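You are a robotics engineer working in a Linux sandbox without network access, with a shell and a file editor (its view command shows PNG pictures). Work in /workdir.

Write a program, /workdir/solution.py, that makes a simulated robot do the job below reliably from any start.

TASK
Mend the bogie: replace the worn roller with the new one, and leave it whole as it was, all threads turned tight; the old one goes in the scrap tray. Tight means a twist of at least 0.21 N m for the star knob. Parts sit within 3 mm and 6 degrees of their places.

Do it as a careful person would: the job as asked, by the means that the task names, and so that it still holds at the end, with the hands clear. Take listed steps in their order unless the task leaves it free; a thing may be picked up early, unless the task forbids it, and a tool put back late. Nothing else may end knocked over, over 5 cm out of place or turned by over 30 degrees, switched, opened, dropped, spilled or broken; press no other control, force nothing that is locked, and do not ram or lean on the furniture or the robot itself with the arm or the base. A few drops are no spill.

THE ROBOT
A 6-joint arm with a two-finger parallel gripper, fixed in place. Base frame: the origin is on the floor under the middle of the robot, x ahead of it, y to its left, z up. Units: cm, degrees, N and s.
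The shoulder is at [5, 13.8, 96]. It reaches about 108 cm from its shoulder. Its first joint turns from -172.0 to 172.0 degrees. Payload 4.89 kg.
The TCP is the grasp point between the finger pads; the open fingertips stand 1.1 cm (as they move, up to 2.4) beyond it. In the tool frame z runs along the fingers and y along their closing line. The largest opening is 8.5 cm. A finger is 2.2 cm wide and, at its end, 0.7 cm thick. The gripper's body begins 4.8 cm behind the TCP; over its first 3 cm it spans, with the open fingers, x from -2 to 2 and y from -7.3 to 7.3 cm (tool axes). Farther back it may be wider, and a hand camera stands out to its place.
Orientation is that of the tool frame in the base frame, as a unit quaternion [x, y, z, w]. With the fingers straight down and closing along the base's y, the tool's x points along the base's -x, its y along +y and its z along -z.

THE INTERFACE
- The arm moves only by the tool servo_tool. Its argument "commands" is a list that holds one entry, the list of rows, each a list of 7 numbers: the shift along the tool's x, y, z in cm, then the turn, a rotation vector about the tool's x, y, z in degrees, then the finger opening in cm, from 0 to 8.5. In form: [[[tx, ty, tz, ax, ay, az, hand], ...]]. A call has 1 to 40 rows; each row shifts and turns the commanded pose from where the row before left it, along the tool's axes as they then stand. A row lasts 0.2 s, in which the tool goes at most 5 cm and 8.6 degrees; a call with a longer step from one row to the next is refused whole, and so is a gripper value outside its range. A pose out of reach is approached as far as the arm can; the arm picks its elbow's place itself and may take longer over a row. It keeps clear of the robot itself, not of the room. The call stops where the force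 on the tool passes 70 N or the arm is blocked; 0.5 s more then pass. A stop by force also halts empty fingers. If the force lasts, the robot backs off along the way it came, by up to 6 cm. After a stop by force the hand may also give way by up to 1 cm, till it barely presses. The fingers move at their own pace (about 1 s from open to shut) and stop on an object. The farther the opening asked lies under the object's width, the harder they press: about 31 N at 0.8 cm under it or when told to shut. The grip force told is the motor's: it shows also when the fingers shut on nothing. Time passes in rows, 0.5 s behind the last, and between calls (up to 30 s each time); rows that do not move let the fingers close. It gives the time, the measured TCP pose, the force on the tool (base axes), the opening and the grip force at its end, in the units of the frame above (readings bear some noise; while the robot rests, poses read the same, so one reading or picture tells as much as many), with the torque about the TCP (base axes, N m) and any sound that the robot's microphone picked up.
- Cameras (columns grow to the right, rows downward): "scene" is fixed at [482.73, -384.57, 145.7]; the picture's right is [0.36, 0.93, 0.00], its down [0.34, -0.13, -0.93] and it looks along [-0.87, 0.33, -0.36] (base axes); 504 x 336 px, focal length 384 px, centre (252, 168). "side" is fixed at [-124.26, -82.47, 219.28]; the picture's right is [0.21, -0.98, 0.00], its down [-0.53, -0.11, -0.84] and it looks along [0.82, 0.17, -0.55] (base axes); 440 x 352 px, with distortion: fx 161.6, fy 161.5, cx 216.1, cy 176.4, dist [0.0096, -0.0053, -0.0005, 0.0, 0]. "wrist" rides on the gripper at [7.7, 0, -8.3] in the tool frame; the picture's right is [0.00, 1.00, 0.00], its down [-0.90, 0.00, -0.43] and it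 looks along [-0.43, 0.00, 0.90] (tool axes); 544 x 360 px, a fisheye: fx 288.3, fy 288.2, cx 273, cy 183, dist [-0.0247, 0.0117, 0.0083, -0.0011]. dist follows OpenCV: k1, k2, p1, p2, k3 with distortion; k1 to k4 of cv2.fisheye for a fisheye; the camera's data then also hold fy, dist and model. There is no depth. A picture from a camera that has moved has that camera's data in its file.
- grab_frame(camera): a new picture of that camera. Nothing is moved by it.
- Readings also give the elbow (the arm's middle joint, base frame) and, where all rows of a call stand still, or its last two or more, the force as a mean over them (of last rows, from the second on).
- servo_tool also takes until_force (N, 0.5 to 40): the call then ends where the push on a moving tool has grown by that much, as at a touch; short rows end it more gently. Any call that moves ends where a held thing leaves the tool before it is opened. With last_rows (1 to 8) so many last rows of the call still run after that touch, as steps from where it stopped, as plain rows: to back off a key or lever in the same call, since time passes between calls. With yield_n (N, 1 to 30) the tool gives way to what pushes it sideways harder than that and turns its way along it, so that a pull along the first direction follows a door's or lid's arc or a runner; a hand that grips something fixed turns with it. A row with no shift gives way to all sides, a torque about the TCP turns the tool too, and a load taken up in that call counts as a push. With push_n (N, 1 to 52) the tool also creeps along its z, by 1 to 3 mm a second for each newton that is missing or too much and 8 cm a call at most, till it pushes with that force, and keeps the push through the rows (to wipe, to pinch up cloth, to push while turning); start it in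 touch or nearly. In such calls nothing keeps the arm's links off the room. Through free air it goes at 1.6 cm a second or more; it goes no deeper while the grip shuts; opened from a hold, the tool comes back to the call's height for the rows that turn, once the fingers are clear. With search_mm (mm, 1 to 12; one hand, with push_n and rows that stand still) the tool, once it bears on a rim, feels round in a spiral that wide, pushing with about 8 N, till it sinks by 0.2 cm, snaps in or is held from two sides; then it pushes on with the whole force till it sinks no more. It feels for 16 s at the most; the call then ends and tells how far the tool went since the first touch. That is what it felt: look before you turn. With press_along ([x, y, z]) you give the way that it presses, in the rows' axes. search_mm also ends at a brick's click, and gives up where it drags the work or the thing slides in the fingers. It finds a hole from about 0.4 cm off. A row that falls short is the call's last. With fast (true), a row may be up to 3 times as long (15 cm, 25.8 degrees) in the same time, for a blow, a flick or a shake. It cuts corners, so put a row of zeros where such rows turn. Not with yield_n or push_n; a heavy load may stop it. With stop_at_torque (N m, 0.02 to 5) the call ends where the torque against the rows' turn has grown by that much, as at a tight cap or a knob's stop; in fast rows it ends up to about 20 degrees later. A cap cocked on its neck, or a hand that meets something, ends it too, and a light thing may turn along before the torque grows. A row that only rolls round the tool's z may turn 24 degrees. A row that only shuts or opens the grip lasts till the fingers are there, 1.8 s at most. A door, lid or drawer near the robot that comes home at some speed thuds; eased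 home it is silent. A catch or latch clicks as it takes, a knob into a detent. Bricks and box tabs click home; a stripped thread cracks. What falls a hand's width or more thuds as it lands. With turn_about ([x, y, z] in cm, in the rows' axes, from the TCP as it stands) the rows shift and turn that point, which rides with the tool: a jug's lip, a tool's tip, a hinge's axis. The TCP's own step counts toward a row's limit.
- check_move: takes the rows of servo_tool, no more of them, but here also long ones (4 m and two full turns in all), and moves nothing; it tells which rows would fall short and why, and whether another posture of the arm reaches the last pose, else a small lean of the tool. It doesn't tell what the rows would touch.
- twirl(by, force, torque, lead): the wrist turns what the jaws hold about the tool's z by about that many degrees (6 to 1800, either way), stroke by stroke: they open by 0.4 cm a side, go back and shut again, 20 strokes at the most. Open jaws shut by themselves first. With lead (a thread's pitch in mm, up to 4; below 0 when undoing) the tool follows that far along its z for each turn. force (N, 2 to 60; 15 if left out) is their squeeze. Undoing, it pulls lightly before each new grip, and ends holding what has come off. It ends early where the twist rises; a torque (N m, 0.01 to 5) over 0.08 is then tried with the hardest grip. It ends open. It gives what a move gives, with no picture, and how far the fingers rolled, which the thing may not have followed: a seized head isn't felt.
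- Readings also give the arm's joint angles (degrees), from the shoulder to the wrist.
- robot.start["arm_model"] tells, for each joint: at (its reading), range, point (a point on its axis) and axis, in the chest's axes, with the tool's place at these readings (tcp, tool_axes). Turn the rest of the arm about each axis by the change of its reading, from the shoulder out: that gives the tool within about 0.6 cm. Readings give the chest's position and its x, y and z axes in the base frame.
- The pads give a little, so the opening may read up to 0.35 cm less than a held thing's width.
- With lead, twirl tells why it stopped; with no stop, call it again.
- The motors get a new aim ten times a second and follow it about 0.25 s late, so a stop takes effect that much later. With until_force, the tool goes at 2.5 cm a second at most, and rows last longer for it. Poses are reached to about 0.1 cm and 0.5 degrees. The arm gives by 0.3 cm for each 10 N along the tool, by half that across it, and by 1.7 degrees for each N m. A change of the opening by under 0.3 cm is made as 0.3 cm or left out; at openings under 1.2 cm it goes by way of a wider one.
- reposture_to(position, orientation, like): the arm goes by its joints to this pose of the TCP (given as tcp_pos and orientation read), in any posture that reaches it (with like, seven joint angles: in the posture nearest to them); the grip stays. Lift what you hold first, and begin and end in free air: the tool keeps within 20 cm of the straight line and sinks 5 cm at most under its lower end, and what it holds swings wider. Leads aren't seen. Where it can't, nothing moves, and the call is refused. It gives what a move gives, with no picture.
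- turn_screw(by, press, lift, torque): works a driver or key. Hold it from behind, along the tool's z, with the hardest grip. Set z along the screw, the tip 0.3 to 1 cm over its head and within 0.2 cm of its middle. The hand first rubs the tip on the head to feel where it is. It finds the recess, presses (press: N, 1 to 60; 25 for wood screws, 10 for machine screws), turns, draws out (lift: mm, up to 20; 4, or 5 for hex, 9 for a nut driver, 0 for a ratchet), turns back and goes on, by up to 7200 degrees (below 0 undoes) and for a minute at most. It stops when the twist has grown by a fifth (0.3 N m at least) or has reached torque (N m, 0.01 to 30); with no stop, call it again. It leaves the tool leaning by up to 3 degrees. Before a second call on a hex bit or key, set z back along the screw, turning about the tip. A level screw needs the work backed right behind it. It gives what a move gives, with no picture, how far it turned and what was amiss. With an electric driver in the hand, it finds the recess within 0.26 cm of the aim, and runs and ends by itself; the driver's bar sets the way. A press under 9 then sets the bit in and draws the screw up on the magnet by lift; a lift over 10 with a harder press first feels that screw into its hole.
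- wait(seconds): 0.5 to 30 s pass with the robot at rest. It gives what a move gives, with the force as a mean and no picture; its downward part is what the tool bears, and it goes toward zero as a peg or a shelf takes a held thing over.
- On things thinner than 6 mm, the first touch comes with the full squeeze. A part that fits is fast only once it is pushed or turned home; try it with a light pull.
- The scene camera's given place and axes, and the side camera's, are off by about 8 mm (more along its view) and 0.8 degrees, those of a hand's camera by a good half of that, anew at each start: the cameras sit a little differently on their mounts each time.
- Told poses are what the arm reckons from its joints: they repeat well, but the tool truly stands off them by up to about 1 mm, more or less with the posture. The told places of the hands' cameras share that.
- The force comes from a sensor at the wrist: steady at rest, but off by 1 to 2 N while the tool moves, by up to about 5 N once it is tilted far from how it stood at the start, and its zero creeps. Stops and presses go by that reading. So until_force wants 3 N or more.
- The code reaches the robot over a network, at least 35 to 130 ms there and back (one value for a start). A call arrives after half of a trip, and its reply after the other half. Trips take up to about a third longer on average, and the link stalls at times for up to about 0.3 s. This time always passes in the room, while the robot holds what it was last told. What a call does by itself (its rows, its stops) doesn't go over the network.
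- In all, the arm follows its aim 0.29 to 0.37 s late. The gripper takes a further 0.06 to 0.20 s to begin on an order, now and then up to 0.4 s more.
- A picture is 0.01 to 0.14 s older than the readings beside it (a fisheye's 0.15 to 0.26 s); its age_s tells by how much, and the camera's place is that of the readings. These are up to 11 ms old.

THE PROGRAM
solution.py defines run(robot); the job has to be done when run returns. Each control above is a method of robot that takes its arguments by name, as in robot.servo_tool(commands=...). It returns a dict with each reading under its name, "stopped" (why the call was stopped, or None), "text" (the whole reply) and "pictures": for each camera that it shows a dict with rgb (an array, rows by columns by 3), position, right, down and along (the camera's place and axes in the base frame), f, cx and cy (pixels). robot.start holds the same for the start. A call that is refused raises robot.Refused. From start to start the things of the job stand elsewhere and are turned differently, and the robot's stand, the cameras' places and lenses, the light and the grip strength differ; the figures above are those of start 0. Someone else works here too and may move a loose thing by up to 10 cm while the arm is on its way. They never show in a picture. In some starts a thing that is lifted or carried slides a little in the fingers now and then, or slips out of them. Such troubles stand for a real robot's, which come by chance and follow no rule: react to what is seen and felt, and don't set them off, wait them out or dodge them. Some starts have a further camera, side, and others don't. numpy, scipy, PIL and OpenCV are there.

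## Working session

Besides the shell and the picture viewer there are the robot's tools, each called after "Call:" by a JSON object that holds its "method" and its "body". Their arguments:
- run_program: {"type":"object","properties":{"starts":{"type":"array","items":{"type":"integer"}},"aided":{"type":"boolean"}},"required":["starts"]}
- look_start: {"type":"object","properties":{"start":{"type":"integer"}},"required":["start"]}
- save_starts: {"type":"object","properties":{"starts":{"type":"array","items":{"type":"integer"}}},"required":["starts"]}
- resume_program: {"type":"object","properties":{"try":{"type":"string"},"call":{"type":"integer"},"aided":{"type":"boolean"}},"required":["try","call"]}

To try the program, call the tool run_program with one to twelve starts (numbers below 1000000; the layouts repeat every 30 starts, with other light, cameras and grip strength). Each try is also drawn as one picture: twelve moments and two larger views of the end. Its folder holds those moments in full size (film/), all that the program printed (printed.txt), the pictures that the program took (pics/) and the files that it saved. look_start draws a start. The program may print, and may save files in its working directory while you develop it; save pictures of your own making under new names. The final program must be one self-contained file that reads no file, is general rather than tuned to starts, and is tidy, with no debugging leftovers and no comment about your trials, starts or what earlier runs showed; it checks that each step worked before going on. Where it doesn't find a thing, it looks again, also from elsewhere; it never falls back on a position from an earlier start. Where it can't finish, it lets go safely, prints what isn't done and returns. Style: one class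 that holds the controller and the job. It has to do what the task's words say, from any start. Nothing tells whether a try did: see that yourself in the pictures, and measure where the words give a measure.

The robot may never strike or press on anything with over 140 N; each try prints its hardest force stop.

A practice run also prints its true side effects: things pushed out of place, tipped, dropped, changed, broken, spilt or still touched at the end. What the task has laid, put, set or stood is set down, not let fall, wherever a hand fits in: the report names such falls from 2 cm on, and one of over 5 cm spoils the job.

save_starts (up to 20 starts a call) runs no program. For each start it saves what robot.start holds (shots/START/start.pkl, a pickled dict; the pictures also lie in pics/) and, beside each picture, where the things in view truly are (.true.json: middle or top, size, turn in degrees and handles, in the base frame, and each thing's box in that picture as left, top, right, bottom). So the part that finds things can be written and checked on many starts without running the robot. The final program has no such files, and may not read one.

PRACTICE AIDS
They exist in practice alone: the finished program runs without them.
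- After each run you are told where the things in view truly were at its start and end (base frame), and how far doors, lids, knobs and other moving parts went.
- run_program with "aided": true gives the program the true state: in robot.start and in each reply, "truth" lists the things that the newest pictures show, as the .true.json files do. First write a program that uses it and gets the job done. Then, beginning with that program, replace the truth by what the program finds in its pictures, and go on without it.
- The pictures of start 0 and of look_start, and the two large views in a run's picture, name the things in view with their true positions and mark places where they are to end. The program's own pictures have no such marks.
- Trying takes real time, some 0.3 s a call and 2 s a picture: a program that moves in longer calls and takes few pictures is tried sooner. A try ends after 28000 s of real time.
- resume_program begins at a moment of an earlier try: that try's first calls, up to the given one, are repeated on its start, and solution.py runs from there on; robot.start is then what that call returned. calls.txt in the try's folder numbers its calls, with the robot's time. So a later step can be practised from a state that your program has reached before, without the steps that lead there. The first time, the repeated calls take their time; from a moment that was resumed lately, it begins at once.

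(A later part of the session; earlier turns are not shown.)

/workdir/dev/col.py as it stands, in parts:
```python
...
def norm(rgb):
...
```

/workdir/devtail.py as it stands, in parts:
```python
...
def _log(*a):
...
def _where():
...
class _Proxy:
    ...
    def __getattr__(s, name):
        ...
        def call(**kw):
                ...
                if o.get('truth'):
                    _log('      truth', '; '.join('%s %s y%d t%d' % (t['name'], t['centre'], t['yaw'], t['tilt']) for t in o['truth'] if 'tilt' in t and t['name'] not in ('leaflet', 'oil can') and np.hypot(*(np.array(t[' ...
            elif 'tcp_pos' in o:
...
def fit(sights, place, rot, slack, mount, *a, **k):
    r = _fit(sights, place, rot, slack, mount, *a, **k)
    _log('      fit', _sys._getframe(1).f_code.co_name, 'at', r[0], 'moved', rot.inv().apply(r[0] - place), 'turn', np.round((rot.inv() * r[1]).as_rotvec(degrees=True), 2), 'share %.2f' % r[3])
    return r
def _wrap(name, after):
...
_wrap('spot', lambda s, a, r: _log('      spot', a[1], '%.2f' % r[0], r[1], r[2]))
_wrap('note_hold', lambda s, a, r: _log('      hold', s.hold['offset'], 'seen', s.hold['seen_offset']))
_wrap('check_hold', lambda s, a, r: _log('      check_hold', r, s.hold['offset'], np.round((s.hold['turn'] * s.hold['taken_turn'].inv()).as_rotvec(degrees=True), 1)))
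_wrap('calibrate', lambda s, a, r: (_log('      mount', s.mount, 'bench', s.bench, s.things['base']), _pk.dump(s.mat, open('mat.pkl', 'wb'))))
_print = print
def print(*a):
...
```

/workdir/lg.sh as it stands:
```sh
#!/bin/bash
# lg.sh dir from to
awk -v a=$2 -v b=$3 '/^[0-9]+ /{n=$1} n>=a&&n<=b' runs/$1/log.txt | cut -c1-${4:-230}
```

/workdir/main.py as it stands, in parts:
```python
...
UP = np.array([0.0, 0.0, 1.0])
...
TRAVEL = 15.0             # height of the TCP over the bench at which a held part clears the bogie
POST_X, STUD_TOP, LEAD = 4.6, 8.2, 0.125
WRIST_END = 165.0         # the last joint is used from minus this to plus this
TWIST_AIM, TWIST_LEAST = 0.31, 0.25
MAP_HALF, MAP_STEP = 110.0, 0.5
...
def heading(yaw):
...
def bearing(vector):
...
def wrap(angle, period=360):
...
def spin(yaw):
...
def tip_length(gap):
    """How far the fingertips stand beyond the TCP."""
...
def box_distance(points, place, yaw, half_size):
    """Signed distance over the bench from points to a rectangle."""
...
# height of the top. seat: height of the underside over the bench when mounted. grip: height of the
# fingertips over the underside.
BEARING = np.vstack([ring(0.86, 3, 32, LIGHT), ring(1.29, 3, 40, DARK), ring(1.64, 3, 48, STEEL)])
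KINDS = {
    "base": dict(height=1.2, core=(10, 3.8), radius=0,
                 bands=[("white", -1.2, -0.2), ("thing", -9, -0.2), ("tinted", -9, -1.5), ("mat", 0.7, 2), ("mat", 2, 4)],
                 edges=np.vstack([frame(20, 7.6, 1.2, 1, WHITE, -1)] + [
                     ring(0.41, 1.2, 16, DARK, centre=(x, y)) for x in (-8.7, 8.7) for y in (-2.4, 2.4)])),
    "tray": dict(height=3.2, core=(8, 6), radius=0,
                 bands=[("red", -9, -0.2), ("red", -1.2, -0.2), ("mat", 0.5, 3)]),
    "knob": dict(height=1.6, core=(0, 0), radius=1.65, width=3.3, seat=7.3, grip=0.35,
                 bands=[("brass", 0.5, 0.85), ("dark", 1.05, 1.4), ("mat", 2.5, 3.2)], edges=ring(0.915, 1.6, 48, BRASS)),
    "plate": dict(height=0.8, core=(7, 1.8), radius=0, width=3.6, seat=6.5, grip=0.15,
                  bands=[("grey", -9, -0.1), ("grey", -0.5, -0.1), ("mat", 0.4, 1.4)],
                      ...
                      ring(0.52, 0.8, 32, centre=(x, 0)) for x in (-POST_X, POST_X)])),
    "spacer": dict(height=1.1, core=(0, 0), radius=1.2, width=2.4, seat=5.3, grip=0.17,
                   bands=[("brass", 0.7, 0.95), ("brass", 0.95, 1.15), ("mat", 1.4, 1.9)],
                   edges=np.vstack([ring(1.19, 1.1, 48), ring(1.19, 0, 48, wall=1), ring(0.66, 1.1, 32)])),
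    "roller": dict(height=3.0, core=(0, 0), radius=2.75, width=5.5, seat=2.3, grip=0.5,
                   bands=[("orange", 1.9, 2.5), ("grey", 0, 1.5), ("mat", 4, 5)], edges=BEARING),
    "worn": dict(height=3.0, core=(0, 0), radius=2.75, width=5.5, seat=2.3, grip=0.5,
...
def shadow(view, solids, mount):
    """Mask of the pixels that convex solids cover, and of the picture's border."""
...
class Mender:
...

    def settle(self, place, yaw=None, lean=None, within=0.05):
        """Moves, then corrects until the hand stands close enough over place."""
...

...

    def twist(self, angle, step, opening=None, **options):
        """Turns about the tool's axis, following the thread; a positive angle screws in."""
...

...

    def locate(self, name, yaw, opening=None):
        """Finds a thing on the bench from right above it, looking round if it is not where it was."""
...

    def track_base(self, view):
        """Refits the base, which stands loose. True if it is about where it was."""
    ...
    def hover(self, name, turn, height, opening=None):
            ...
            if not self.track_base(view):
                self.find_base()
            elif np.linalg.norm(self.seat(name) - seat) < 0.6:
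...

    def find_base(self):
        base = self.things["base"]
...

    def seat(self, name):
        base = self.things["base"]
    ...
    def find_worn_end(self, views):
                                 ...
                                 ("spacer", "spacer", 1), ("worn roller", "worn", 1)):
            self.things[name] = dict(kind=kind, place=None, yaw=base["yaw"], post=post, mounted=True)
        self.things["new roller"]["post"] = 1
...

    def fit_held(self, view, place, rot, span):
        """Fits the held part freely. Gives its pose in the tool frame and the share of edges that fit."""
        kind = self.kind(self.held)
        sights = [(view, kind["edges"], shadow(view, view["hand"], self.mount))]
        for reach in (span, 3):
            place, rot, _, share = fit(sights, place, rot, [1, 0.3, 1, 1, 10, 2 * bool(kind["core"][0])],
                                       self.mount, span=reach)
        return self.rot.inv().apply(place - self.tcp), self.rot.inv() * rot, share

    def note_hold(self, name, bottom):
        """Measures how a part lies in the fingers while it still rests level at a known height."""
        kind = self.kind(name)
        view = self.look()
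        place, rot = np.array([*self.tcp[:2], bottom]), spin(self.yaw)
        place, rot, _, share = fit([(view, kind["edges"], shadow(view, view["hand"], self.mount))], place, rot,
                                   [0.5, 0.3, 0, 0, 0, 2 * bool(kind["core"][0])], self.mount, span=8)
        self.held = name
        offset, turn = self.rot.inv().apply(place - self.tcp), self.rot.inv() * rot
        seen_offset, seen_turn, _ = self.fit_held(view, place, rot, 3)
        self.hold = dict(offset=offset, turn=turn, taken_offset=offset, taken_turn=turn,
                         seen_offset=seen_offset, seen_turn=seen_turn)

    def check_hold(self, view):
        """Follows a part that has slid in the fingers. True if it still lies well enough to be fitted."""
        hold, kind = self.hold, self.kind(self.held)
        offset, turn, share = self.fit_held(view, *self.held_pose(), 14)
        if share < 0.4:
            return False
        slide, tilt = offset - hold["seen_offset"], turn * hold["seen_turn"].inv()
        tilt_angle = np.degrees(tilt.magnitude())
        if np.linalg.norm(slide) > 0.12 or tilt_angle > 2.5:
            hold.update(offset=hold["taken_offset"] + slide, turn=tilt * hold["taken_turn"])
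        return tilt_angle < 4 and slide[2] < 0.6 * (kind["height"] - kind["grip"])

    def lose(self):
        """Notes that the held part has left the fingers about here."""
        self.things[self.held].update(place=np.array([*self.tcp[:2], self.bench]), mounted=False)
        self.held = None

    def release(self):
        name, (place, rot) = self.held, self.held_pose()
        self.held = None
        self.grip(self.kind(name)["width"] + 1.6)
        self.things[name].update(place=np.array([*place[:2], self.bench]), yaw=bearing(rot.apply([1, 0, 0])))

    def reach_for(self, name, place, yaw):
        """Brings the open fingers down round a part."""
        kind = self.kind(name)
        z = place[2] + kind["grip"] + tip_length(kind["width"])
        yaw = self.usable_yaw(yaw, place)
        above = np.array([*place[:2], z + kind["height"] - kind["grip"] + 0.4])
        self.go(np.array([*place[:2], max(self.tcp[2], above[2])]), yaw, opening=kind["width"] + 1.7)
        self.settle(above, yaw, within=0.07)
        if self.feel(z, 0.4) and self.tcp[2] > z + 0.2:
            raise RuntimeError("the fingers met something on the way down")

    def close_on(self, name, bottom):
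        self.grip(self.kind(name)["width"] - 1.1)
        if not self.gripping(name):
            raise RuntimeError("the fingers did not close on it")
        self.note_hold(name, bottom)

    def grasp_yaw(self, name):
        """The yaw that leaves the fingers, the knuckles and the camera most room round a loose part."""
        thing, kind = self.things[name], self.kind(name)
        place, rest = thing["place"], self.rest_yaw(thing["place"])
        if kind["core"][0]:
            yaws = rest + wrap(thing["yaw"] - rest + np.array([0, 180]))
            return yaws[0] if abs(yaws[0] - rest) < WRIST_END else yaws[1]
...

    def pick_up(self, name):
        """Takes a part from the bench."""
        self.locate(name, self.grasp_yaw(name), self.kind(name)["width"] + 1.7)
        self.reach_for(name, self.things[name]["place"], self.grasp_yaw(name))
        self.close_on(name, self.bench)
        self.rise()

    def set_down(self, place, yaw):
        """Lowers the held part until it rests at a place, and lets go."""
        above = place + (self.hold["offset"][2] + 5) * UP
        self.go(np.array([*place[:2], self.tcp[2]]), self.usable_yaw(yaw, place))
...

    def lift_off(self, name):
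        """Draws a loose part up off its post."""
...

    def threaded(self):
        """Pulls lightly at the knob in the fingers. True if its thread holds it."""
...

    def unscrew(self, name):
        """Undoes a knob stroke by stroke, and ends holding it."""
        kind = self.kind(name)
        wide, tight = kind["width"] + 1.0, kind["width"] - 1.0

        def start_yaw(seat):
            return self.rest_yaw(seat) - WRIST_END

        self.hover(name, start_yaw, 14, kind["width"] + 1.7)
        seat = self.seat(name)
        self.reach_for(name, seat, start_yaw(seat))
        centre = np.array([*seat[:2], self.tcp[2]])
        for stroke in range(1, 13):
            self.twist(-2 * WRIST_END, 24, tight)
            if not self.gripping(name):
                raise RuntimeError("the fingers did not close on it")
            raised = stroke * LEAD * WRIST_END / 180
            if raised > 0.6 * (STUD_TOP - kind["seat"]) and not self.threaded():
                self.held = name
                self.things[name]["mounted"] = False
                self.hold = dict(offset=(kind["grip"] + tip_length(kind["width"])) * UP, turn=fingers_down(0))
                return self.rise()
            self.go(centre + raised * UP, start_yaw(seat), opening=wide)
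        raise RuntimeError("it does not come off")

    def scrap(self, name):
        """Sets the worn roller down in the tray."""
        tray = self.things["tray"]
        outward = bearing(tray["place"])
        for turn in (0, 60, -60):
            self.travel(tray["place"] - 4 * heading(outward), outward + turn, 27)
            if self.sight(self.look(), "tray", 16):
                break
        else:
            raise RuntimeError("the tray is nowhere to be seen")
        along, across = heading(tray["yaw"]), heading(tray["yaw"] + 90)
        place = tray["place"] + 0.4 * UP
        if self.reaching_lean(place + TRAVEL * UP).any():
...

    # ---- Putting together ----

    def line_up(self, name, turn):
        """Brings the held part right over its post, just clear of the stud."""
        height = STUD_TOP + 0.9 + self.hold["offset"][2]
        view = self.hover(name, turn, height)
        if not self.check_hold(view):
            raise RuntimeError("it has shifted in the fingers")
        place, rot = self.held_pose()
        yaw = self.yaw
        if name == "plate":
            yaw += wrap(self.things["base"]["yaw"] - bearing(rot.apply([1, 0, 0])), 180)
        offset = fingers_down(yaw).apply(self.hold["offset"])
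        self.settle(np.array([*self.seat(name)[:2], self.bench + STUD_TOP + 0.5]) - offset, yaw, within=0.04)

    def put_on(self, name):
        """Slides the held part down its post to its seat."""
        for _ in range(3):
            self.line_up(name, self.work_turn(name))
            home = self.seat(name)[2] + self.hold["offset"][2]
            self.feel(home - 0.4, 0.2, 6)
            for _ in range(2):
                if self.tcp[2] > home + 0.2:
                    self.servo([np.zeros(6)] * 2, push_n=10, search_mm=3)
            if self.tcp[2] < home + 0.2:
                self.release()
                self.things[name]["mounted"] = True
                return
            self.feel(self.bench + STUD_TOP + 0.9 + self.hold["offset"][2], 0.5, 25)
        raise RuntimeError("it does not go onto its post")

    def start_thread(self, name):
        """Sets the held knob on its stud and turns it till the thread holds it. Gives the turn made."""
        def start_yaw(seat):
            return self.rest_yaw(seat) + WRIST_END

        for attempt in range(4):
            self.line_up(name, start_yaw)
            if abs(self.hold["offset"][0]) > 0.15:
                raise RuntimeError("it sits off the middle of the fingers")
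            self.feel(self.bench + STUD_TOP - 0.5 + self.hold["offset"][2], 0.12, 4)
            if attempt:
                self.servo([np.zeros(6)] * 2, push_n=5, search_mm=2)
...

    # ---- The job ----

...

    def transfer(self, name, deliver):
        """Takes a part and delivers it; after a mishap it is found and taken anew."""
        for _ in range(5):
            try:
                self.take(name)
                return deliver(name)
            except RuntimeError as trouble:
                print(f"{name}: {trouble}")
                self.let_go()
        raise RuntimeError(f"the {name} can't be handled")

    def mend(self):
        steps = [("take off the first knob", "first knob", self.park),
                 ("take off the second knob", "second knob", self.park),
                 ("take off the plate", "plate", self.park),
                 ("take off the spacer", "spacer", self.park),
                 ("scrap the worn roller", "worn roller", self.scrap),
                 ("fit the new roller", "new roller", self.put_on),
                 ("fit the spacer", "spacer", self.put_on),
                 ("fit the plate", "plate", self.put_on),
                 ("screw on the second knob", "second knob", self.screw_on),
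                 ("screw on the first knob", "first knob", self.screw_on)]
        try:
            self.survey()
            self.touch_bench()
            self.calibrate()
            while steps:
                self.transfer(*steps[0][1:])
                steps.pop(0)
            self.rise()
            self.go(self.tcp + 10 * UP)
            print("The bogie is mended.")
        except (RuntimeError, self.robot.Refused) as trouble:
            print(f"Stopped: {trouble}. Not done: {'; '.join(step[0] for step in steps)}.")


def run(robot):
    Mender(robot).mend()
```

```bash
cd /workdir && ./lg.sh 012_start33 196 240 200 | grep -v "^      " | sed 's/stopped in row/SIR/; s/tilt \[[^]]*\]//' | cut -c1-190; ./lg.sh 012_start33 24 56 200 | grep -v "^      " | sed 's/stopped in row/SIR/; s/tilt \[[^]]*\]//' | cut -c1-170
```

```text
196 t 353.2 go<settle<reach_for<pick_up  p [37.58, 48.25, 78.43]  j6 30.4 F [1.3, 0.5, -0.3] Tz 0.02 gap 4.96 gf 0.2  
197 t 354.9 feel<reach_for<pick_up {'until_force': 5} p [37.58, 48.22, 76.66]  j6 30.4 F [0.3, 0.0, 0.6] Tz 0.02 gap 4.96 gf 0.1  
198 t 356.4 grip<close_on<pick_up  p [37.58, 48.21, 76.67]  j6 30.4 F [0.2, -0.4, 0.6] Tz 0.02 gap 3.19 gf 34.1  
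199 PIC v032 look<note_hold<close_on<pick_up
200 t 357.9 go<rise<pick_up  p [37.52, 48.15, 89.06]  j6 30.1 F [1.2, 0.0, -0.8] Tz 0.0 gap 3.19 gf 33.4  
201 t 360.8 go<travel<hover<line_up  p [46.1, 65.47, 89.1]  j6 -165.0 F [1.3, -0.3, 0.2] Tz 0.01 gap 3.19 gf 34.1  
202 t 362.1 go<hover<line_up<start_thread  p [46.06, 65.35, 85.78]  j6 -164.9 F [0.9, -0.4, -0.1] Tz 0.02 gap 3.19 gf 34.4  
203 PIC v033 look<hover<line_up<start_thread
204 t 363.1 go<settle<line_up<start_thread  p [46.1, 65.45, 85.39]  j6 -164.9 F [0.9, 0.1, 0.2] Tz 0.02 gap 3.19 gf 34.4  
205 t 365.2 feel<start_thread<screw_on {'until_force': 4} p [46.12, 65.44, 84.68]  j6 -164.9 F [1.3, -0.3, 0.4] Tz -0.02 gap 3.19 gf 33.9 SIR 8: the force on the tool chang
206 t 369.7 twist<start_thread<screw_on {'push_n': 3, 'stop_at_torque': 0.15} p [46.09, 65.45, 84.55]  j6 164.9 F [0.8, 0.7, 2.3] Tz 0.04 gap 3.19 gf 33.8  
207 t 371.4 feel<threaded<start_thread<screw_on {'until_force': 5} p [46.09, 65.45, 84.56]  j6 164.9 F [0.0, 0.3, -1.0] Tz -0.01 gap 3.19 gf 33.5 SIR 5: the force on the tool
208 t 375.5 go<screw_on  p [46.05, 65.35, 84.73]  j6 -165.2 F [0.2, 0.3, -0.5] Tz 0.0 gap 4.28 gf 0.1  
209 t 380.6 twist<screw_on {'stop_at_torque': 0.12} p [46.05, 65.33, 84.65]  j6 165.3 F [1.7, 0.3, 2.5] Tz 0.04 gap 3.17 gf 33.2  
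210 t 384.6 go<screw_on  p [46.01, 65.33, 84.6]  j6 -165.5 F [0.5, 0.3, 0.6] Tz 0.01 gap 4.28 gf 0.1  
211 t 388.9 twist<screw_on {'stop_at_torque': 0.12} p [46.04, 65.33, 84.48]  j6 164.6 F [0.9, -0.2, -0.1] Tz 0.05 gap 3.17 gf 39.8  
212 t 393.0 go<screw_on  p [46.03, 65.34, 84.47]  j6 -165.2 F [1.1, -0.2, 0.0] Tz 0.03 gap 4.28 gf 0.1  
213 t 397.1 twist<screw_on {'stop_at_torque': 0.12} p [46.04, 65.33, 84.35]  j6 164.8 F [0.7, 0.1, 3.0] Tz 0.07 gap 3.17 gf 32.8  
214 t 401.1 go<screw_on  p [46.0, 65.34, 84.28]  j6 -164.8 F [1.0, 0.3, 0.1] Tz 0.02 gap 4.28 gf 0.2  
215 t 405.2 twist<screw_on {'stop_at_torque': 0.12} p [46.03, 65.33, 84.18]  j6 165.1 F [0.8, 0.1, 0.3] Tz 0.06 gap 3.17 gf 32.1  
216 t 409.3 go<screw_on  p [46.05, 65.37, 84.2]  j6 -165.3 F [0.6, 0.0, -0.3] Tz 0.0 gap 4.28 gf 0.2  
217 t 420.7 twist<screw_on {'stop_at_torque': 0.12} p [46.05, 65.38, 84.1]  j6 164.9 F [0.1, -0.4, -0.1] Tz 0.03 gap 3.17 gf 40.3  
218 t 425.6 go<screw_on  p [46.04, 65.32, 84.19]  j6 -164.8 F [0.4, -0.2, 0.2] Tz 0.01 gap 4.28 gf 0.0  
219 t 431.3 twist<screw_on {'stop_at_torque': 0.12} p [46.06, 65.4, 84.11]  j6 25.2 F [1.0, 1.0, -0.2] Tz -0.12 gap 3.17 gf 33.4 SIR 21: the torque grew by the amount asked; 
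220 t 433.0 go<tighten<screw_on  p [46.06, 65.35, 84.0]  j6 25.0 F [0.7, -0.1, -0.4] Tz 0.03 gap 4.28 gf 0.0  
221 t 434.9 tighten<screw_on  p [45.99, 65.34, 84.02]  j6 29.6 F [1.7, 0.5, 0.6] Tz 0.23 gap 3.17 gf 40.7  
222 t 436.0 tighten<screw_on  p [45.99, 65.35, 84.02]  j6 31.8 F [0.0, -0.2, 0.9] Tz 0.21 gap 3.17 gf 40.5  
223 t 437.1 tighten<screw_on  p [45.99, 65.35, 84.02]  j6 34.4 F [1.4, -0.1, -0.3] Tz 0.34 gap 3.17 gf 40.5  
224 t 438.3 grip<tighten<screw_on  p [45.98, 65.35, 84.02]  j6 34.9 F [0.9, 0.1, -0.3] Tz 0.02 gap 4.88 gf 0.0  
PRINT second knob tightened to 0.31 N m
225 t 439.4 go<rise<travel<locate  p [45.97, 65.37, 89.12]  j6 34.9 F [0.6, 0.1, -0.2] Tz 0.01 gap 4.88 gf 0.0  
226 t 441.5 go<travel<locate<pick_up  p [45.68, 50.3, 89.1]  j6 29.7 F [0.7, 0.4, 0.3] Tz 0.02 gap 4.88 gf 0.0  
227 PIC v034 look<locate<pick_up
228 t 442.6 go<reach_for<pick_up  p [45.59, 50.34, 89.1]  j6 30.2 F [0.7, 0.3, 0.5] Tz 0.01 gap 4.88 gf 0.1  
229 t 443.9 go<settle<reach_for<pick_up  p [45.63, 50.34, 78.36]  j6 29.7 F [0.4, 0.5, 0.3] Tz 0.03 gap 4.88 gf 0.1  
230 t 445.5 feel<reach_for<pick_up {'until_force': 5} p [45.61, 50.27, 76.71]  j6 29.6 F [1.1, 0.4, 0.0] Tz 0.04 gap 4.88 gf 0.0  
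231 t 447.0 grip<close_on<pick_up  p [45.61, 50.26, 76.72]  j6 29.6 F [1.0, 0.3, 0.4] Tz 0.05 gap 3.19 gf 36.8  
232 PIC v035 look<note_hold<close_on<pick_up
233 t 448.5 go<rise<pick_up  p [45.56, 50.24, 89.06]  j6 29.6 F [0.7, 0.4, -0.2] Tz 0.01 gap 3.19 gf 37.2  
234 t 451.4 go<travel<hover<line_up  p [37.1, 63.23, 89.06]  j6 -164.8 F [0.7, 0.2, 0.0] Tz 0.01 gap 3.19 gf 37.3  
235 t 452.6 go<hover<line_up<start_thread  p [37.08, 63.17, 85.79]  j6 -164.9 F [0.5, -0.2, 0.1] Tz 0.01 gap 3.19 gf 37.5  
236 PIC v036 look<hover<line_up<start_thread
237 t 453.7 go<settle<line_up<start_thread  p [37.18, 63.14, 85.41]  j6 -165.1 F [0.5, -0.3, 0.1] Tz 0.02 gap 3.19 gf 36.7  
238 t 454.6 go<settle<line_up<start_thread  p [37.08, 63.15, 85.43]  j6 -164.8 F [0.2, -0.3, -0.3] Tz 0.01 gap 3.19 gf 37.5  
239 t 455.5 go<settle<line_up<start_thread  p [37.09, 63.27, 85.46]  j6 -164.5 F [1.0, 0.0, -0.4] Tz 0.02 gap 3.19 gf 37.1  
240 t 456.4 go<settle<line_up<start_thread  p [37.17, 63.14, 85.42]  j6 -165.0 F [0.5, 0.7, -0.9] Tz 0.03 gap 3.19 gf 37.1  
24 t 41.5 go<hover<unscrew  p [37.13, 63.2, 88.07]  j6 165.3 F [0.9, 0.0, 0.6] Tz 0.02 gap 5.04 gf 0.0  
25 PIC v009 look<hover<unscrew
26 t 42.5 go<reach_for<unscrew  p [37.13, 63.2, 88.07]  j6 164.8 F [0.5, -0.1, 0.9] Tz 0.03 gap 5.04 gf 0.0  
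27 t 43.3 go<settle<reach_for<unscrew  p [37.13, 63.23, 85.68]  j6 165.4 F [0.5, -0.6, 0.9] Tz 0.01 gap 5.04 gf 0.0  
28 t 45.0 feel<reach_for<unscrew {'until_force': 5} p [37.15, 63.25, 84.0]  j6 165.4 F [0.8, 0.2, 0.0] Tz 0.0 gap 5.04 gf 0.2  
29 t 49.3 twist<unscrew  p [37.17, 63.23, 84.11]  j6 -164.9 F [1.3, -0.8, 0.3] Tz -0.02 gap 3.24 gf 32.3  
30 t 53.2 go<unscrew  p [37.17, 63.22, 84.1]  j6 165.1 F [0.4, 0.7, 0.1] Tz 0.0 gap 4.32 gf 0.2  
31 t 57.5 twist<unscrew  p [37.13, 63.19, 84.24]  j6 -164.7 F [0.8, -0.7, -0.4] Tz -0.02 gap 3.24 gf 40.4  
32 t 61.3 go<unscrew  p [37.2, 63.24, 84.25]  j6 164.8 F [0.7, -0.3, 0.1] Tz -0.01 gap 4.32 gf 0.0  
33 t 65.4 twist<unscrew  p [37.19, 63.23, 84.39]  j6 -165.1 F [0.5, 0.3, -0.5] Tz -0.02 gap 3.24 gf 33.3  
34 t 69.3 go<unscrew  p [37.19, 63.22, 84.41]  j6 165.1 F [0.4, 0.4, -0.3] Tz 0.01 gap 4.32 gf 0.1  
35 t 73.4 twist<unscrew  p [37.15, 63.22, 84.52]  j6 -164.9 F [0.2, -0.5, 0.1] Tz -0.03 gap 3.24 gf 40.2  
36 t 77.5 go<unscrew  p [37.14, 63.22, 84.5]  j6 164.7 F [1.0, 0.2, 0.2] Tz -0.01 gap 4.32 gf 0.1  
37 t 82.6 twist<unscrew  p [37.16, 63.21, 84.65]  j6 -164.9 F [0.9, -0.3, 0.1] Tz -0.01 gap 3.24 gf 32.9  
38 t 83.9 feel<threaded<unscrew {'until_force': 5} p [37.16, 63.21, 84.65]  j6 -164.9 F [0.2, -0.6, 0.6] Tz 0.0 gap 3.24 gf 32.7 SIR 3: the force on the tool changed by a
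39 t 88.8 go<unscrew  p [37.15, 63.23, 84.44]  j6 164.5 F [0.9, -0.2, -0.3] Tz 0.02 gap 4.32 gf 0.1  
40 t 92.9 twist<unscrew  p [37.16, 63.23, 84.56]  j6 -165.2 F [0.3, -0.2, 0.8] Tz 0.0 gap 3.24 gf 32.8  
41 t 94.3 feel<threaded<unscrew {'until_force': 5} p [37.16, 63.23, 84.56]  j6 -165.2 F [0.6, -0.8, -0.4] Tz 0.01 gap 3.24 gf 33.1 SIR 4: the force on the tool changed by
42 t 98.4 go<unscrew  p [37.13, 63.24, 84.7]  j6 165.0 F [0.7, 0.1, -0.4] Tz 0.0 gap 4.32 gf 0.1  
43 t 102.5 twist<unscrew  p [37.17, 63.24, 84.87]  j6 -165.3 F [0.6, 0.2, -0.8] Tz 0.0 gap 3.24 gf 40.3  
44 t 104.2 feel<threaded<unscrew {'until_force': 5} p [37.18, 63.24, 85.29]  j6 -165.2 F [0.6, -0.5, -1.0] Tz -0.01 gap 3.24 gf 39.9  
45 t 105.2 go<rise<unscrew  p [37.2, 63.31, 89.22]  j6 -165.2 F [0.8, -0.2, 0.5] Tz 0.02 gap 3.24 gf 39.9  
46 t 107.1 go<travel<over_free_place<park  p [48.53, 49.8, 88.98]  j6 -135.1 F [0.5, 0.2, -0.5] Tz 0.0 gap 3.24 gf 40.1  
47 PIC v010 look<over_free_place<park
48 t 108.1 go<set_down<park  p [45.57, 50.35, 88.95]  j6 -132.8 F [0.9, -0.9, -0.6] Tz 0.01 gap 3.24 gf 40.8  
49 t 109.3 go<set_down<park  p [45.59, 50.31, 81.7]  j6 -133.0 F [0.6, 0.2, -0.4] Tz 0.0 gap 3.24 gf 40.9  
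50 t 111.6 feel<set_down<park {'until_force': 5} p [45.6, 50.33, 78.0]  j6 -133.1 F [0.8, -0.4, -0.5] Tz 0.02 gap 3.24 gf 40.3  
51 t 114.2 feel<set_down<park {'until_force': 4} p [45.63, 50.35, 76.74]  j6 -133.1 F [1.0, 0.7, 0.6] Tz 0.03 gap 3.24 gf 40.1 SIR 10: the force on the tool changed by as
52 t 115.5 grip<release<set_down<park  p [45.62, 50.35, 76.74]  j6 -133.1 F [0.7, 0.6, 0.2] Tz 0.03 gap 4.92 gf 0.1  
53 t 116.8 go<rise<set_down<park  p [45.57, 50.31, 89.11]  j6 -132.9 F [0.7, -0.5, -1.1] Tz 0.0 gap 4.92 gf 0.0  
54 t 120.7 go<travel<hover<unscrew  p [46.05, 65.5, 89.05]  j6 165.1 F [1.2, -0.3, -0.2] Tz 0.0 gap 4.92 gf 0.1  
55 t 122.0 go<hover<unscrew  p [46.08, 65.37, 88.14]  j6 164.9 F [0.3, -0.2, 0.4] Tz 0.0 gap 4.92 gf 0.0  
56 PIC v011 look<hover<unscrew
```

```bash
cd /workdir && cp main.py dev/main_v1.py && python3 - <<'EOF'
s=open('main.py').read()
def swap(start, end, new):
    global s
    a=s.index(start); b=s.index(end,a)
    s=s[:a]+new+s[b:]
def rep(old,new):
    global s
    assert s.count(old)==1,(old,s.count(old))
    s=s.replace(old,new)

rep('''TWIST_AIM, TWIST_LEAST''','''STROKE = LEAD * WRIST_END / 180     # how far a knob travels in one stroke of the wrist
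TWIST_AIM, TWIST_LEAST''')

swap('    def settle(self','    def twist(self','''    def feel(self, z, step, force=5, over=None):
        """Moves straight up or down to a height, exactly over a place if one is given.

        True if it met something on the way."""
        into_tool = self.rot.inv().apply
        rows = [] if over is None else [[*into_tool((over - self.tcp) * [1, 1, 0]), 0, 0, 0]]
        count = int(np.clip(np.ceil(abs(z - self.tcp[2]) / step), 1, 38))
        rows += [[*into_tool(UP * (z - self.tcp[2]) / count), 0, 0, 0]] * count
        return bool(self.servo(rows, until_force=force))

''')

swap('    def locate(self','    def track_base(self','''    def locate(self, name):
        """Finds a part on the bench from right above it, looking round if it is not where it was."""
        thing, opening = self.things[name], self.kind(name)["width"] + 1.7

        def seen_below(turn):
            self.travel(thing["place"], self.grasp_yaw(name) + turn, opening=opening)
            return self.sight(self.look(), name) and np.linalg.norm((thing["place"] - self.tcp)[:2]) < 2

        if seen_below(0):
            return True
        centre, outward = thing["place"], bearing(thing["place"])
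        stations = [(centre, self.yaw, 24, 24), (centre, outward + 100, 22, 24), (centre, outward - 100, 22, 24)]
        stations += [(radius * heading(outward + turn), outward + turn, 28, 40)
                     for radius in (60, 42) for turn in (0, -30, 30)]
        for place, yaw, height, half in stations:
            self.travel(place, yaw, height, 8.5)
            if self.sight(self.look(), name, half) and any(seen_below(turn) for turn in (0, 50, -50)):
                return True
        return False

''')

swap('    def find_base(self','    def seat(self','''    def find(self, name):
        """Finds the bogie or the tray again from high above. Gives the view that shows it."""
        centre = self.things[name]["place"]
        outward = bearing(centre)
        for turn, height in ((0, 27), (60, 27), (-60, 27), (0, 36)):
            self.travel(centre - 4 * heading(outward), outward + turn, height)
            view = self.look()
            if self.sight(view, name, 20):
                return view
        raise RuntimeError(f"the {name} is nowhere to be seen")

''')
s=s.replace('self.find_base()','self.find("base")')

rep('''dict(kind=kind, place=None, yaw=base["yaw"], post=post, mounted=True)''','''dict(kind=kind, place=None, yaw=base["yaw"], post=post, mounted=True, raised=0.0)''')

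swap('    def check_hold(self','    def release(self','''    def check_hold(self, view):
        """Follows a part that has slid in the fingers. True if it still lies well enough to be fitted."""
        hold, kind = self.hold, self.kind(self.held)
        offset, turn, share = self.fit_held(view, *self.held_pose(), 14)
        if share < 0.4:
            return False
        slide, tilt = offset - hold["seen_offset"], (turn * hold["seen_turn"].inv()).as_rotvec(degrees=True)
        ray = self.rot.inv().apply(self.tcp - view["position"]) + offset - kind["height"] * UP
        ray /= np.linalg.norm(ray)
        if abs(np.cross(ray, slide)[1]) < 0.05 and abs(ray @ slide) < 0.4:
            slide -= ray * (ray @ slide)    # depth is the least certain, and a true slide shows across it
        hold.update(offset=hold["taken_offset"] + slide,
                    turn=Rot.from_rotvec(tilt, degrees=True) * hold["taken_turn"])
        return np.linalg.norm(tilt) < kind["tilt"] and slide[2] < 0.6 * (kind["height"] - kind["grip"])

    def lose(self):
        """Notes that the held part has left the fingers: onto its post if it was over it, else hereabouts."""
        place = self.held_pose()[0]
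        self.things[self.held].update(place=np.array([*place[:2], self.bench]),
                                      mounted=np.linalg.norm((place - self.seat(self.held))[:2]) < 0.5)
        self.held = None

''')
rep('''seat=7.3, grip=0.35,''','''seat=7.3, grip=0.35, tilt=6,''')
rep('''seat=6.5, grip=0.15,''','''seat=6.5, grip=0.15, tilt=3,''')
rep('''seat=5.3, grip=0.17,''','''seat=5.3, grip=0.17, tilt=6,''')
rep('''seat=2.3, grip=0.5,
                   bands=[("orange"''','''seat=2.3, grip=0.5, tilt=4,
                   bands=[("orange"''')
rep('''# fingertips over the underside.''','''# fingertips over the underside. tilt: how far it may seem to have turned in the fingers and still be fitted.''')

swap('    def reach_for(self','    def grasp_yaw(self','''    def reach_for(self, name, place, yaw):
        """Brings the open fingers down round a part."""
        kind = self.kind(name)
        z = place[2] + kind["grip"] + tip_length(kind["width"])
        yaw, opening = self.usable_yaw(yaw, place), kind["width"] + 1.7
        if abs(yaw - self.yaw) > 10:
            self.go(np.array([*place[:2], self.tcp[2]]), yaw)
        self.go(np.array([*place[:2], z + kind["height"] - kind["grip"] + 0.4]), yaw, opening=opening)
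        if self.feel(z, 0.4, over=place) and self.tcp[2] > z + 0.2:
            raise RuntimeError("the fingers met something on the way down")

    def expect_grip(self, name):
        """Checks that the fingers have closed on a part. One that has been off its post may lie elsewhere."""
        if not self.gripping(name):
            self.things[name]["mounted"] = self.things[name]["place"] is None
            raise RuntimeError("the fingers did not close on it")

    def close_on(self, name, bottom):
        self.grip(self.kind(name)["width"] - 1.1)
        self.expect_grip(name)
        self.note_hold(name, bottom)

''')

swap('    def pick_up(self','    def set_down(self','''    def pick_up(self, name):
        """Takes a part from the bench. One that is not there may have fallen back onto its post."""
        if not self.locate(name):
            self.things[name]["mounted"] = True
            raise RuntimeError("it is nowhere to be seen")
        self.reach_for(name, self.things[name]["place"], self.grasp_yaw(name))
        self.close_on(name, self.bench)
        self.rise()

''')

swap('    def lift_off(self','    def threaded(self','''    def draw_off(self):
        """Draws the held part up until it is clear of its post."""
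        thing = self.things[self.held]
        thing["mounted"] = self.feel(self.bench + STUD_TOP + 0.9 + self.hold["offset"][2], 0.5, 9)
        if thing["mounted"]:
            raise RuntimeError("it sticks on its post")

    def lift_off(self, name):
        """Takes a loose part off its post."""
        turn = self.work_turn(name)
        self.hover(name, turn, 13, self.kind(name)["width"] + 1.7)
        seat = self.seat(name)
        self.reach_for(name, seat, self.things["base"]["yaw"] + turn)
        self.close_on(name, seat[2])
        self.draw_off()

''')

swap('    def unscrew(self','    # ---- Putting together','''    def unscrew(self, name):
        """Undoes a knob stroke by stroke, and ends holding it."""
        thing, kind = self.things[name], self.kind(name)
        depth = kind["grip"] + tip_length(kind["width"])

        def start_yaw(seat):
            return self.rest_yaw(seat) - WRIST_END

        self.hover(name, start_yaw, 14, kind["width"] + 1.7)
        seat = self.seat(name)
        self.reach_for(name, seat + thing["raised"] * UP, start_yaw(seat))
        for _ in range(12):
            self.twist(-2 * WRIST_END, 24, kind["width"] - 1)
            self.expect_grip(name)
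            thing["raised"] = min(thing["raised"] + STROKE, THREAD)
            if thing["raised"] > 0.6 * THREAD and not self.threaded():
                thing["mounted"] = False
                self.note_hold(name, self.tcp[2] - depth)
                return self.rise()
            self.go(seat + (thing["raised"] + depth) * UP, start_yaw(seat), opening=kind["width"] + 1)
        raise RuntimeError("it does not come off")

    def scrap(self, name):
        """Sets the worn roller down in the tray, and sees that it lies there."""
        tray = self.things["tray"]
        self.find("tray")
        along, across = heading(tray["yaw"]), heading(tray["yaw"] + 90)
        place = tray["place"] + 0.4 * UP
        if self.reaching_lean(place + TRAVEL * UP).any():
            place -= 1.2 * along * np.sign(along @ place) + 1.2 * across * np.sign(across @ place)
        rest = self.rest_yaw(place)
        self.set_down(place, rest + wrap(tray["yaw"] + 90 - rest, 180))
        self.sight(self.find("tray"), name)
        if box_distance(self.things[name]["place"], tray["place"], tray["yaw"], KINDS["tray"]["core"]) > -1:
            raise RuntimeError("it does not lie in the tray")

''')
rep('''POST_X, STUD_TOP, LEAD = 4.6, 8.2, 0.125
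''','''POST_X, STUD_TOP = 4.6, 8.2
LEAD, THREAD = 0.125, 0.8           # pitch of the knobs' thread, and the length of it that is engaged
''')

swap('    def line_up(self','    # ---- The job','''    def line_up(self, name, turn):
        """Brings the held part over its post, just clear of the stud. Gives the TCP's place with it seated."""
        view = self.hover(name, turn, STUD_TOP + 0.9 + self.hold["offset"][2])
        if not self.check_hold(view):
            raise RuntimeError("it has shifted in the fingers")
        if name == "plate":
            askew = wrap(self.things["base"]["yaw"] - bearing(self.held_pose()[1].apply([1, 0, 0])), 180)
            if abs(askew) > 0.5:
                self.go(self.tcp, self.yaw + askew)
        return self.seat(name) - self.rot.apply(self.hold["offset"])

    def seated(self, name):
        """Sees whether the held part is at its seat."""
        view = self.look()
        self.check_hold(view)
        return self.track_base(view) and np.linalg.norm(self.held_pose()[0] - self.seat(name)) < 0.35

    def put_on(self, name):
        """Slides the held part down its post to its seat."""
        for _ in range(3):
            home = self.line_up(name, self.work_turn(name))
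            self.feel(home[2] - 0.5, 0.2, 6, over=home)
            if self.tcp[2] > home[2] + 0.2:
                self.feel(home[2] - 0.5, 0.15, 14)
            for _ in range(2):
                if self.tcp[2] > home[2] + 0.6:
                    self.servo([np.zeros(6)] * 2, push_n=10, search_mm=3)
            if self.seated(name):
                self.things[name]["mounted"] = True
                return self.release()
            self.draw_off()
        raise RuntimeError("it does not go onto its post")

    def start_thread(self, name):
        """Sets the held knob on its stud and turns it till the thread holds it."""
        def start_yaw(seat):
            return self.rest_yaw(seat) + WRIST_END

        for attempt in range(4):
            home = self.line_up(name, start_yaw)
            if self.feel(home[2] + THREAD - 0.5, 0.12, 4, over=home):
                if attempt > 1:
                    self.servo([np.zeros(6)] * 2, push_n=5, search_mm=2)
                self.twist(2 * WRIST_END, 8.5, push_n=3, stop_at_torque=0.15,
                           turn_about=[*map(float, self.hold["offset"][:2]), 0.0])
                if self.threaded():
                    return
            self.draw_off()
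        raise RuntimeError("its thread does not take")

    def screw_on(self, name):
        """Starts the held knob on its thread, runs it home stroke by stroke and tightens it."""
        thing, kind = self.things[name], self.kind(name)
        self.start_thread(name)
        self.held = None
        thing.update(mounted=True, raised=THREAD - STROKE)
        seat = self.seat(name)
        centre, start_yaw = seat + (kind["grip"] + tip_length(kind["width"])) * UP, self.rest_yaw(seat) + WRIST_END
        for _ in range(12):
            self.go(centre + thing["raised"] * UP, start_yaw, opening=kind["width"] + 1)
            step = 24 if thing["raised"] > STROKE + 0.15 else 10
            stopped = self.twist(2 * WRIST_END, step, kind["width"] - 1, stop_at_torque=0.12)
            self.expect_grip(name)
            thing["raised"] = max(thing["raised"] - LEAD * (start_yaw - self.yaw) / 360, 0)
            if stopped and thing["raised"] < 0.35 and self.tighten(name, centre):
                return
        raise RuntimeError("it does not run home")

    def tighten(self, name, centre):
        """Turns a knob on in small steps, reading the twist at rest. True if it has become tight."""
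        width = self.kind(name)["width"]
        self.go(centre, max(self.yaw, self.rest_yaw(centre) - 60), opening=width + 1, still=2)
        zero = self.state["torque"][2]
        twist = 0.0
        for _ in range(10):
            self.servo([[0, 0, 0, 0, 0, 5 if twist < 0.18 else 2.5], np.zeros(6)], width - 1.5)
            twist = max(twist, self.state["torque"][2] - zero)
            if twist >= TWIST_AIM:
                break
        self.grip(width + 1.6)
        print(f"{name}: turned with {twist:.2f} N m")
        return twist >= TWIST_LEAST

''')

swap('    def transfer(self','def run(robot)','''    def transfer(self, name, deliver):
        """Takes a part and delivers it; after a mishap it is found and taken anew. True if it is done."""
        for attempt in range(7):
            try:
                if attempt:
                    self.let_go()
                self.take(name)
                deliver(name)
                return True
            except RuntimeError as trouble:
                print(f"{name}: {trouble}")
        return False

    def prepare(self):
        """Gets to know the bench and the bogie. True if that is done."""
        for _ in range(3):
            try:
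                self.survey()
                self.touch_bench()
                self.calibrate()
                return True
            except RuntimeError as trouble:
                print(f"Looking round: {trouble}")
        return False

    def mend(self):
        steps = {"take off the first knob": ("first knob", self.park),
                 "take off the second knob": ("second knob", self.park),
                 "take off the plate": ("plate", self.park),
                 "take off the spacer": ("spacer", self.park),
                 "scrap the worn roller": ("worn roller", self.scrap),
                 "fit the new roller": ("new roller", self.put_on),
                 "fit the spacer": ("spacer", self.put_on),
                 "fit the plate": ("plate", self.put_on),
                 "screw on the second knob": ("second knob", self.screw_on),
                 "screw on the first knob": ("first knob", self.screw_on)}
        undone = list(steps)
        try:
            for step, (name, deliver) in steps.items() if self.prepare() else ():
                if self.transfer(name, deliver):
                    undone.remove(step)
                    continue
                self.let_go()
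                if name != "worn roller" or self.things[name]["place"] is None:
                    break
            self.rise()
            self.go(self.tcp + 10 * UP)
        except (RuntimeError, self.robot.Refused) as trouble:
            print(f"Stopped: {trouble}")
        print(f"Not done: {'; '.join(undone)}." if undone else "The bogie is mended.")


''')
open('main.py','w').write(s)
EOF
python3 -c "import main"; grep -n "settle\|find_base" main.py
```

```text
(no output)
```

```bash
cd /workdir && python3 - <<'EOF'
s=open('main.py').read()
def swap(start, end, new):
    global s
    a=s.index(start); b=s.index(end,a)
    s=s[:a]+new+s[b:]
def rep(old,new):
    global s
    assert s.count(old)==1,(old,s.count(old))
    s=s.replace(old,new)
swap('    def fit_held(self','    def lose(self','''    def fit_held(self, view, place, rot, span):
        """Fits the held part freely. Gives its top and turn in the tool frame, and the share of edges that fit."""
        kind = self.kind(self.held)
        sights = [(view, kind["edges"], shadow(view, view["hand"], self.mount))]
        for reach in (span, 3):
            place, rot, _, share = fit(sights, place, rot, [1, 0.3, 1, 1, 10, 2 * bool(kind["core"][0])],
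                                       self.mount, span=reach)
        return self.rot.inv().apply(place + rot.apply(kind["height"] * UP) - self.tcp), self.rot.inv() * rot, share

    def note_hold(self, name, bottom):
        """Measures how a part lies in the fingers while it still rests level at a known height."""
        kind = self.kind(name)
        view = self.look()
        place, rot = np.array([*self.tcp[:2], bottom]), spin(self.yaw)
        place, rot, _, _ = fit([(view, kind["edges"], shadow(view, view["hand"], self.mount))], place, rot,
                               [0.5, 0.3, 0, 0, 0, 2 * bool(kind["core"][0])], self.mount, span=8)
        self.held = name
        offset, turn = self.rot.inv().apply(place - self.tcp), self.rot.inv() * rot
        seen_top, seen_turn, _ = self.fit_held(view, place, rot, 3)
        self.hold = dict(offset=offset, turn=turn, taken_offset=offset, taken_turn=turn,
                         seen_top=seen_top, seen_turn=seen_turn)

    def check_hold(self, view):
        """Follows a part that has slid in the fingers. True if it still lies well enough to be fitted."""
        hold, kind = self.hold, self.kind(self.held)
        top, turn, share = self.fit_held(view, *self.held_pose(), 14)
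        if share < 0.4:
            return False
        slide, tilt = top - hold["seen_top"], (turn * hold["seen_turn"].inv()).as_rotvec(degrees=True)
        ray = top - self.rot.inv().apply(view["position"] - self.tcp)
        ray /= np.linalg.norm(ray)
        if abs(np.cross(ray, slide)[1]) < 0.05 and abs(ray @ slide) < 0.4:
            slide -= ray * (ray @ slide)    # depth is the least certain, and a true slide shows across it
        hold.update(offset=hold["taken_offset"] + slide, turn=spin(tilt[2]) * hold["taken_turn"])
        return np.linalg.norm(tilt[:2]) < kind["tilt"] and slide[2] < 0.6 * (kind["height"] - kind["grip"])

''')
rep('''seat=2.3, grip=0.5, tilt=4,''','''seat=2.3, grip=0.5, tilt=3,''')
rep('''seat=6.5, grip=0.15, tilt=3,''','''seat=6.5, grip=0.15, tilt=2.5,''')
open('main.py','w').write(s)
d=open('devtail.py').read()
d=d.replace("""'seen', s.hold['seen_offset']))""","""'seen', s.hold['seen_top']))""")
d=d.replace("""_wrap('calibrate',""","""_wrap('fit_held', lambda s, a, r: s.hold and 'seen_top' in s.hold and a[3] > 3 and _log('      held: slide', r[0] - s.hold['seen_top'], 'tilt', np.round((r[1] * s.hold['seen_turn'].inv()).as_rotvec(degrees=True), 1), 'share %.2f' % r[2]))
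_wrap('seated', lambda s, a, r: _log('      seated', r, s.held_pose()[0] - s.seat(a[0])))
_wrap('calibrate',""")
d=d.replace("""    _log('      fit', _sys""","""    if _sys._getframe(1).f_code.co_name != 'fit_held': _log('      fit', _sys""")
d=d.replace("""and np.hypot(*(np.array(t['centre'][:2]) - m.tcp[:2])) < 7))""","""and np.hypot(*(np.array(t['centre'][:2]) - m.tcp[:2])) < (7 if m.held or 'hover' in _where() else 16)))""")
open('devtail.py','w').write(d)
EOF
cat main.py devtail.py > solution.py; python3 -c "import solution"; rm -f log.txt
```

```text
(no output)
```

Call:
{"method": "run_program", "body": {"starts": [61,62,65,66], "aided": true}}

```text
start 61: the program ran to its end; ended at 549 s after 256 calls; force stops 0; side effects: none; picture: runs/014_start61/film.png
truly, at the start (base frame, cm): bogie base middle [26.2, 65.7, 78.1], turned 1.0 degrees; bronze spacer middle [21.6, 65.6, 79.8], turned 1.0 degrees; roller middle [21.6, 65.6, 77.8], turned 1.0 degrees; bronze spacer middle [30.8, 65.8, 79.8], turned 1.0 degrees; roller middle [18.0, 55.2, 75.5], turned 91.0 degrees; bridge plate middle [26.2, 65.7, 80.9], turned 1.0 degrees; star knob middle [21.6, 65.6, 82.1], turned 1.0 degrees; star knob middle [30.8, 65.8, 82.1], turned 1.0 degrees; worn roller middle [30.8, 65.8, 77.8], turned 1.0 degrees; scrap top [65.0, 62.2, 74.4], turned 3.0 degrees
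truly, at the end (base frame, cm): bogie base middle [26.2, 65.6, 78.1], turned 1.0 degrees; roller middle [21.6, 65.5, 77.8], turned 1.0 degrees; roller middle [30.8, 65.8, 77.8], turned -151.0 degrees; bridge plate middle [26.2, 65.6, 80.9], turned 1.0 degrees; star knob middle [21.6, 65.5, 82.1], turned -70.0 degrees; star knob middle [30.8, 65.8, 82.1], turned -55.0 degrees; leaflet middle [33.9, 87.2, 87.3], turned 0.0 degrees
second knob: it slipped out of the fingers
second knob: turned with 0.34 N m
first knob: turned with 0.36 N m
The bogie is mended.
sim 549.3 real 1059

start 62: the program ran to its end; ended at 553 s after 243 calls; force stops 0; side effects: none; picture: runs/014_start62/film.png
truly, at the start (base frame, cm): bogie base middle [46.6, 68.2, 78.1], turned 32.0 degrees; roller middle [42.7, 65.8, 77.8], turned 32.0 degrees; roller middle [22.7, 70.4, 75.5], turned 70.0 degrees; bridge plate middle [46.6, 68.2, 80.9], turned 32.0 degrees; star knob middle [42.7, 65.8, 82.1], turned 32.0 degrees; worn roller middle [50.5, 70.7, 77.8], turned 32.0 degrees; scrap top [70.0, 72.2, 74.4], turned 3.0 degrees
truly, at the end (base frame, cm): bogie base middle [46.6, 68.2, 78.1], turned 32.0 degrees; roller middle [42.7, 65.7, 77.8], turned 32.0 degrees; roller middle [50.5, 70.6, 77.8], turned -123.0 degrees; bridge plate middle [46.6, 68.2, 80.9], turned 32.0 degrees; star knob middle [42.7, 65.7, 82.1], turned -37.0 degrees; star knob middle [50.5, 70.6, 82.1], turned -65.0 degrees; worn roller middle [69.0, 71.3, 75.9], turned -90.0 degrees; scrap top [70.0, 72.2, 74.4], turned 3.0 degrees; leaflet middle [34.3, 96.0, 87.3], turned -8.0 degrees; scrap tray middle [70.0, 72.2, 75.6], turned 3.0 degrees
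second knob: turned with 0.31 N m
first knob: turned with 0.31 N m
The bogie is mended.
sim 552.6 real 1057

start 65: the program ran to its end; ended at 593 s after 301 calls; force stops 0; side effects: none; picture: runs/014_start65/film.png
truly, at the start (base frame, cm): bogie base middle [18.7, 50.2, 78.1], turned -7.0 degrees; roller middle [14.1, 50.8, 77.8], turned -7.0 degrees; roller middle [0.8, 53.7, 75.5], turned 170.0 degrees; bridge plate middle [18.7, 50.2, 80.9], turned -7.0 degrees; star knob middle [14.1, 50.8, 82.1], turned -7.0 degrees; star knob middle [23.2, 49.7, 82.1], turned -7.0 degrees; worn roller middle [23.2, 49.7, 77.8], turned -7.0 degrees; scrap top [55.0, 57.2, 74.4], turned 3.0 degrees
truly, at the end (base frame, cm): bogie base middle [18.6, 50.3, 78.1], turned -7.0 degrees; bronze spacer middle [14.1, 50.8, 79.8], turned -7.0 degrees; roller middle [14.1, 50.8, 77.8], turned -7.0 degrees; bronze spacer middle [23.2, 49.8, 75.7], turned -7.0 degrees; bronze spacer middle [30.7, 63.4, 74.5], turned -7.0 degrees; roller middle [4.7, 64.4, 75.5], turned -35.0 degrees; bridge plate middle [39.7, 35.3, 74.4], turned -7.0 degrees; star knob middle [22.5, 64.3, 74.8], turned 106.0 degrees; star knob middle [13.6, 65.4, 74.8], turned 99.0 degrees; leaflet middle [29.9, 84.3, 87.3], turned -15.0 degrees; oil can middle [-25.0, 89.7, 83.3], turned 15.0 degrees
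new roller: it does not go onto its post
new roller: it does not go onto its post
new roller: it slipped out of the fingers
new roller: it slipped out of the fingers
new roller: it slipped out of the fingers
new roller: it does not go onto its post
new roller: it does not go onto its post
Not done: fit the new roller; fit the spacer; fit the plate; screw on the second knob; screw on the first knob.
sim 592.9 real 1087

start 66: the program ran to its end; ended at 573 s after 255 calls; force stops 0; side effects: none; picture: runs/014_start66/film.png
truly, at the start (base frame, cm): bogie base middle [18.9, 67.5, 78.1], turned 27.0 degrees; roller middle [14.8, 65.5, 77.8], turned 27.0 degrees; roller middle [36.5, 65.7, 75.5], turned 140.0 degrees; bridge plate middle [18.9, 67.5, 80.9], turned 27.0 degrees; star knob middle [14.8, 65.5, 82.1], turned 27.0 degrees; worn roller middle [23.0, 69.6, 77.8], turned 27.0 degrees
truly, at the end (base frame, cm): bogie base middle [18.8, 67.4, 78.1], turned 26.0 degrees; roller middle [14.7, 65.4, 77.8], turned 26.0 degrees; roller middle [23.0, 69.4, 77.8], turned -128.0 degrees; bridge plate middle [18.8, 67.4, 80.9], turned 26.0 degrees; star knob middle [14.7, 65.4, 82.1], turned -36.0 degrees; star knob middle [23.0, 69.3, 82.1], turned -44.0 degrees; leaflet middle [41.7, 89.8, 87.3], turned 3.0 degrees
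second knob: turned with 0.31 N m
first knob: turned with 0.32 N m
The bogie is mended.
sim 572.8 real 1154
```

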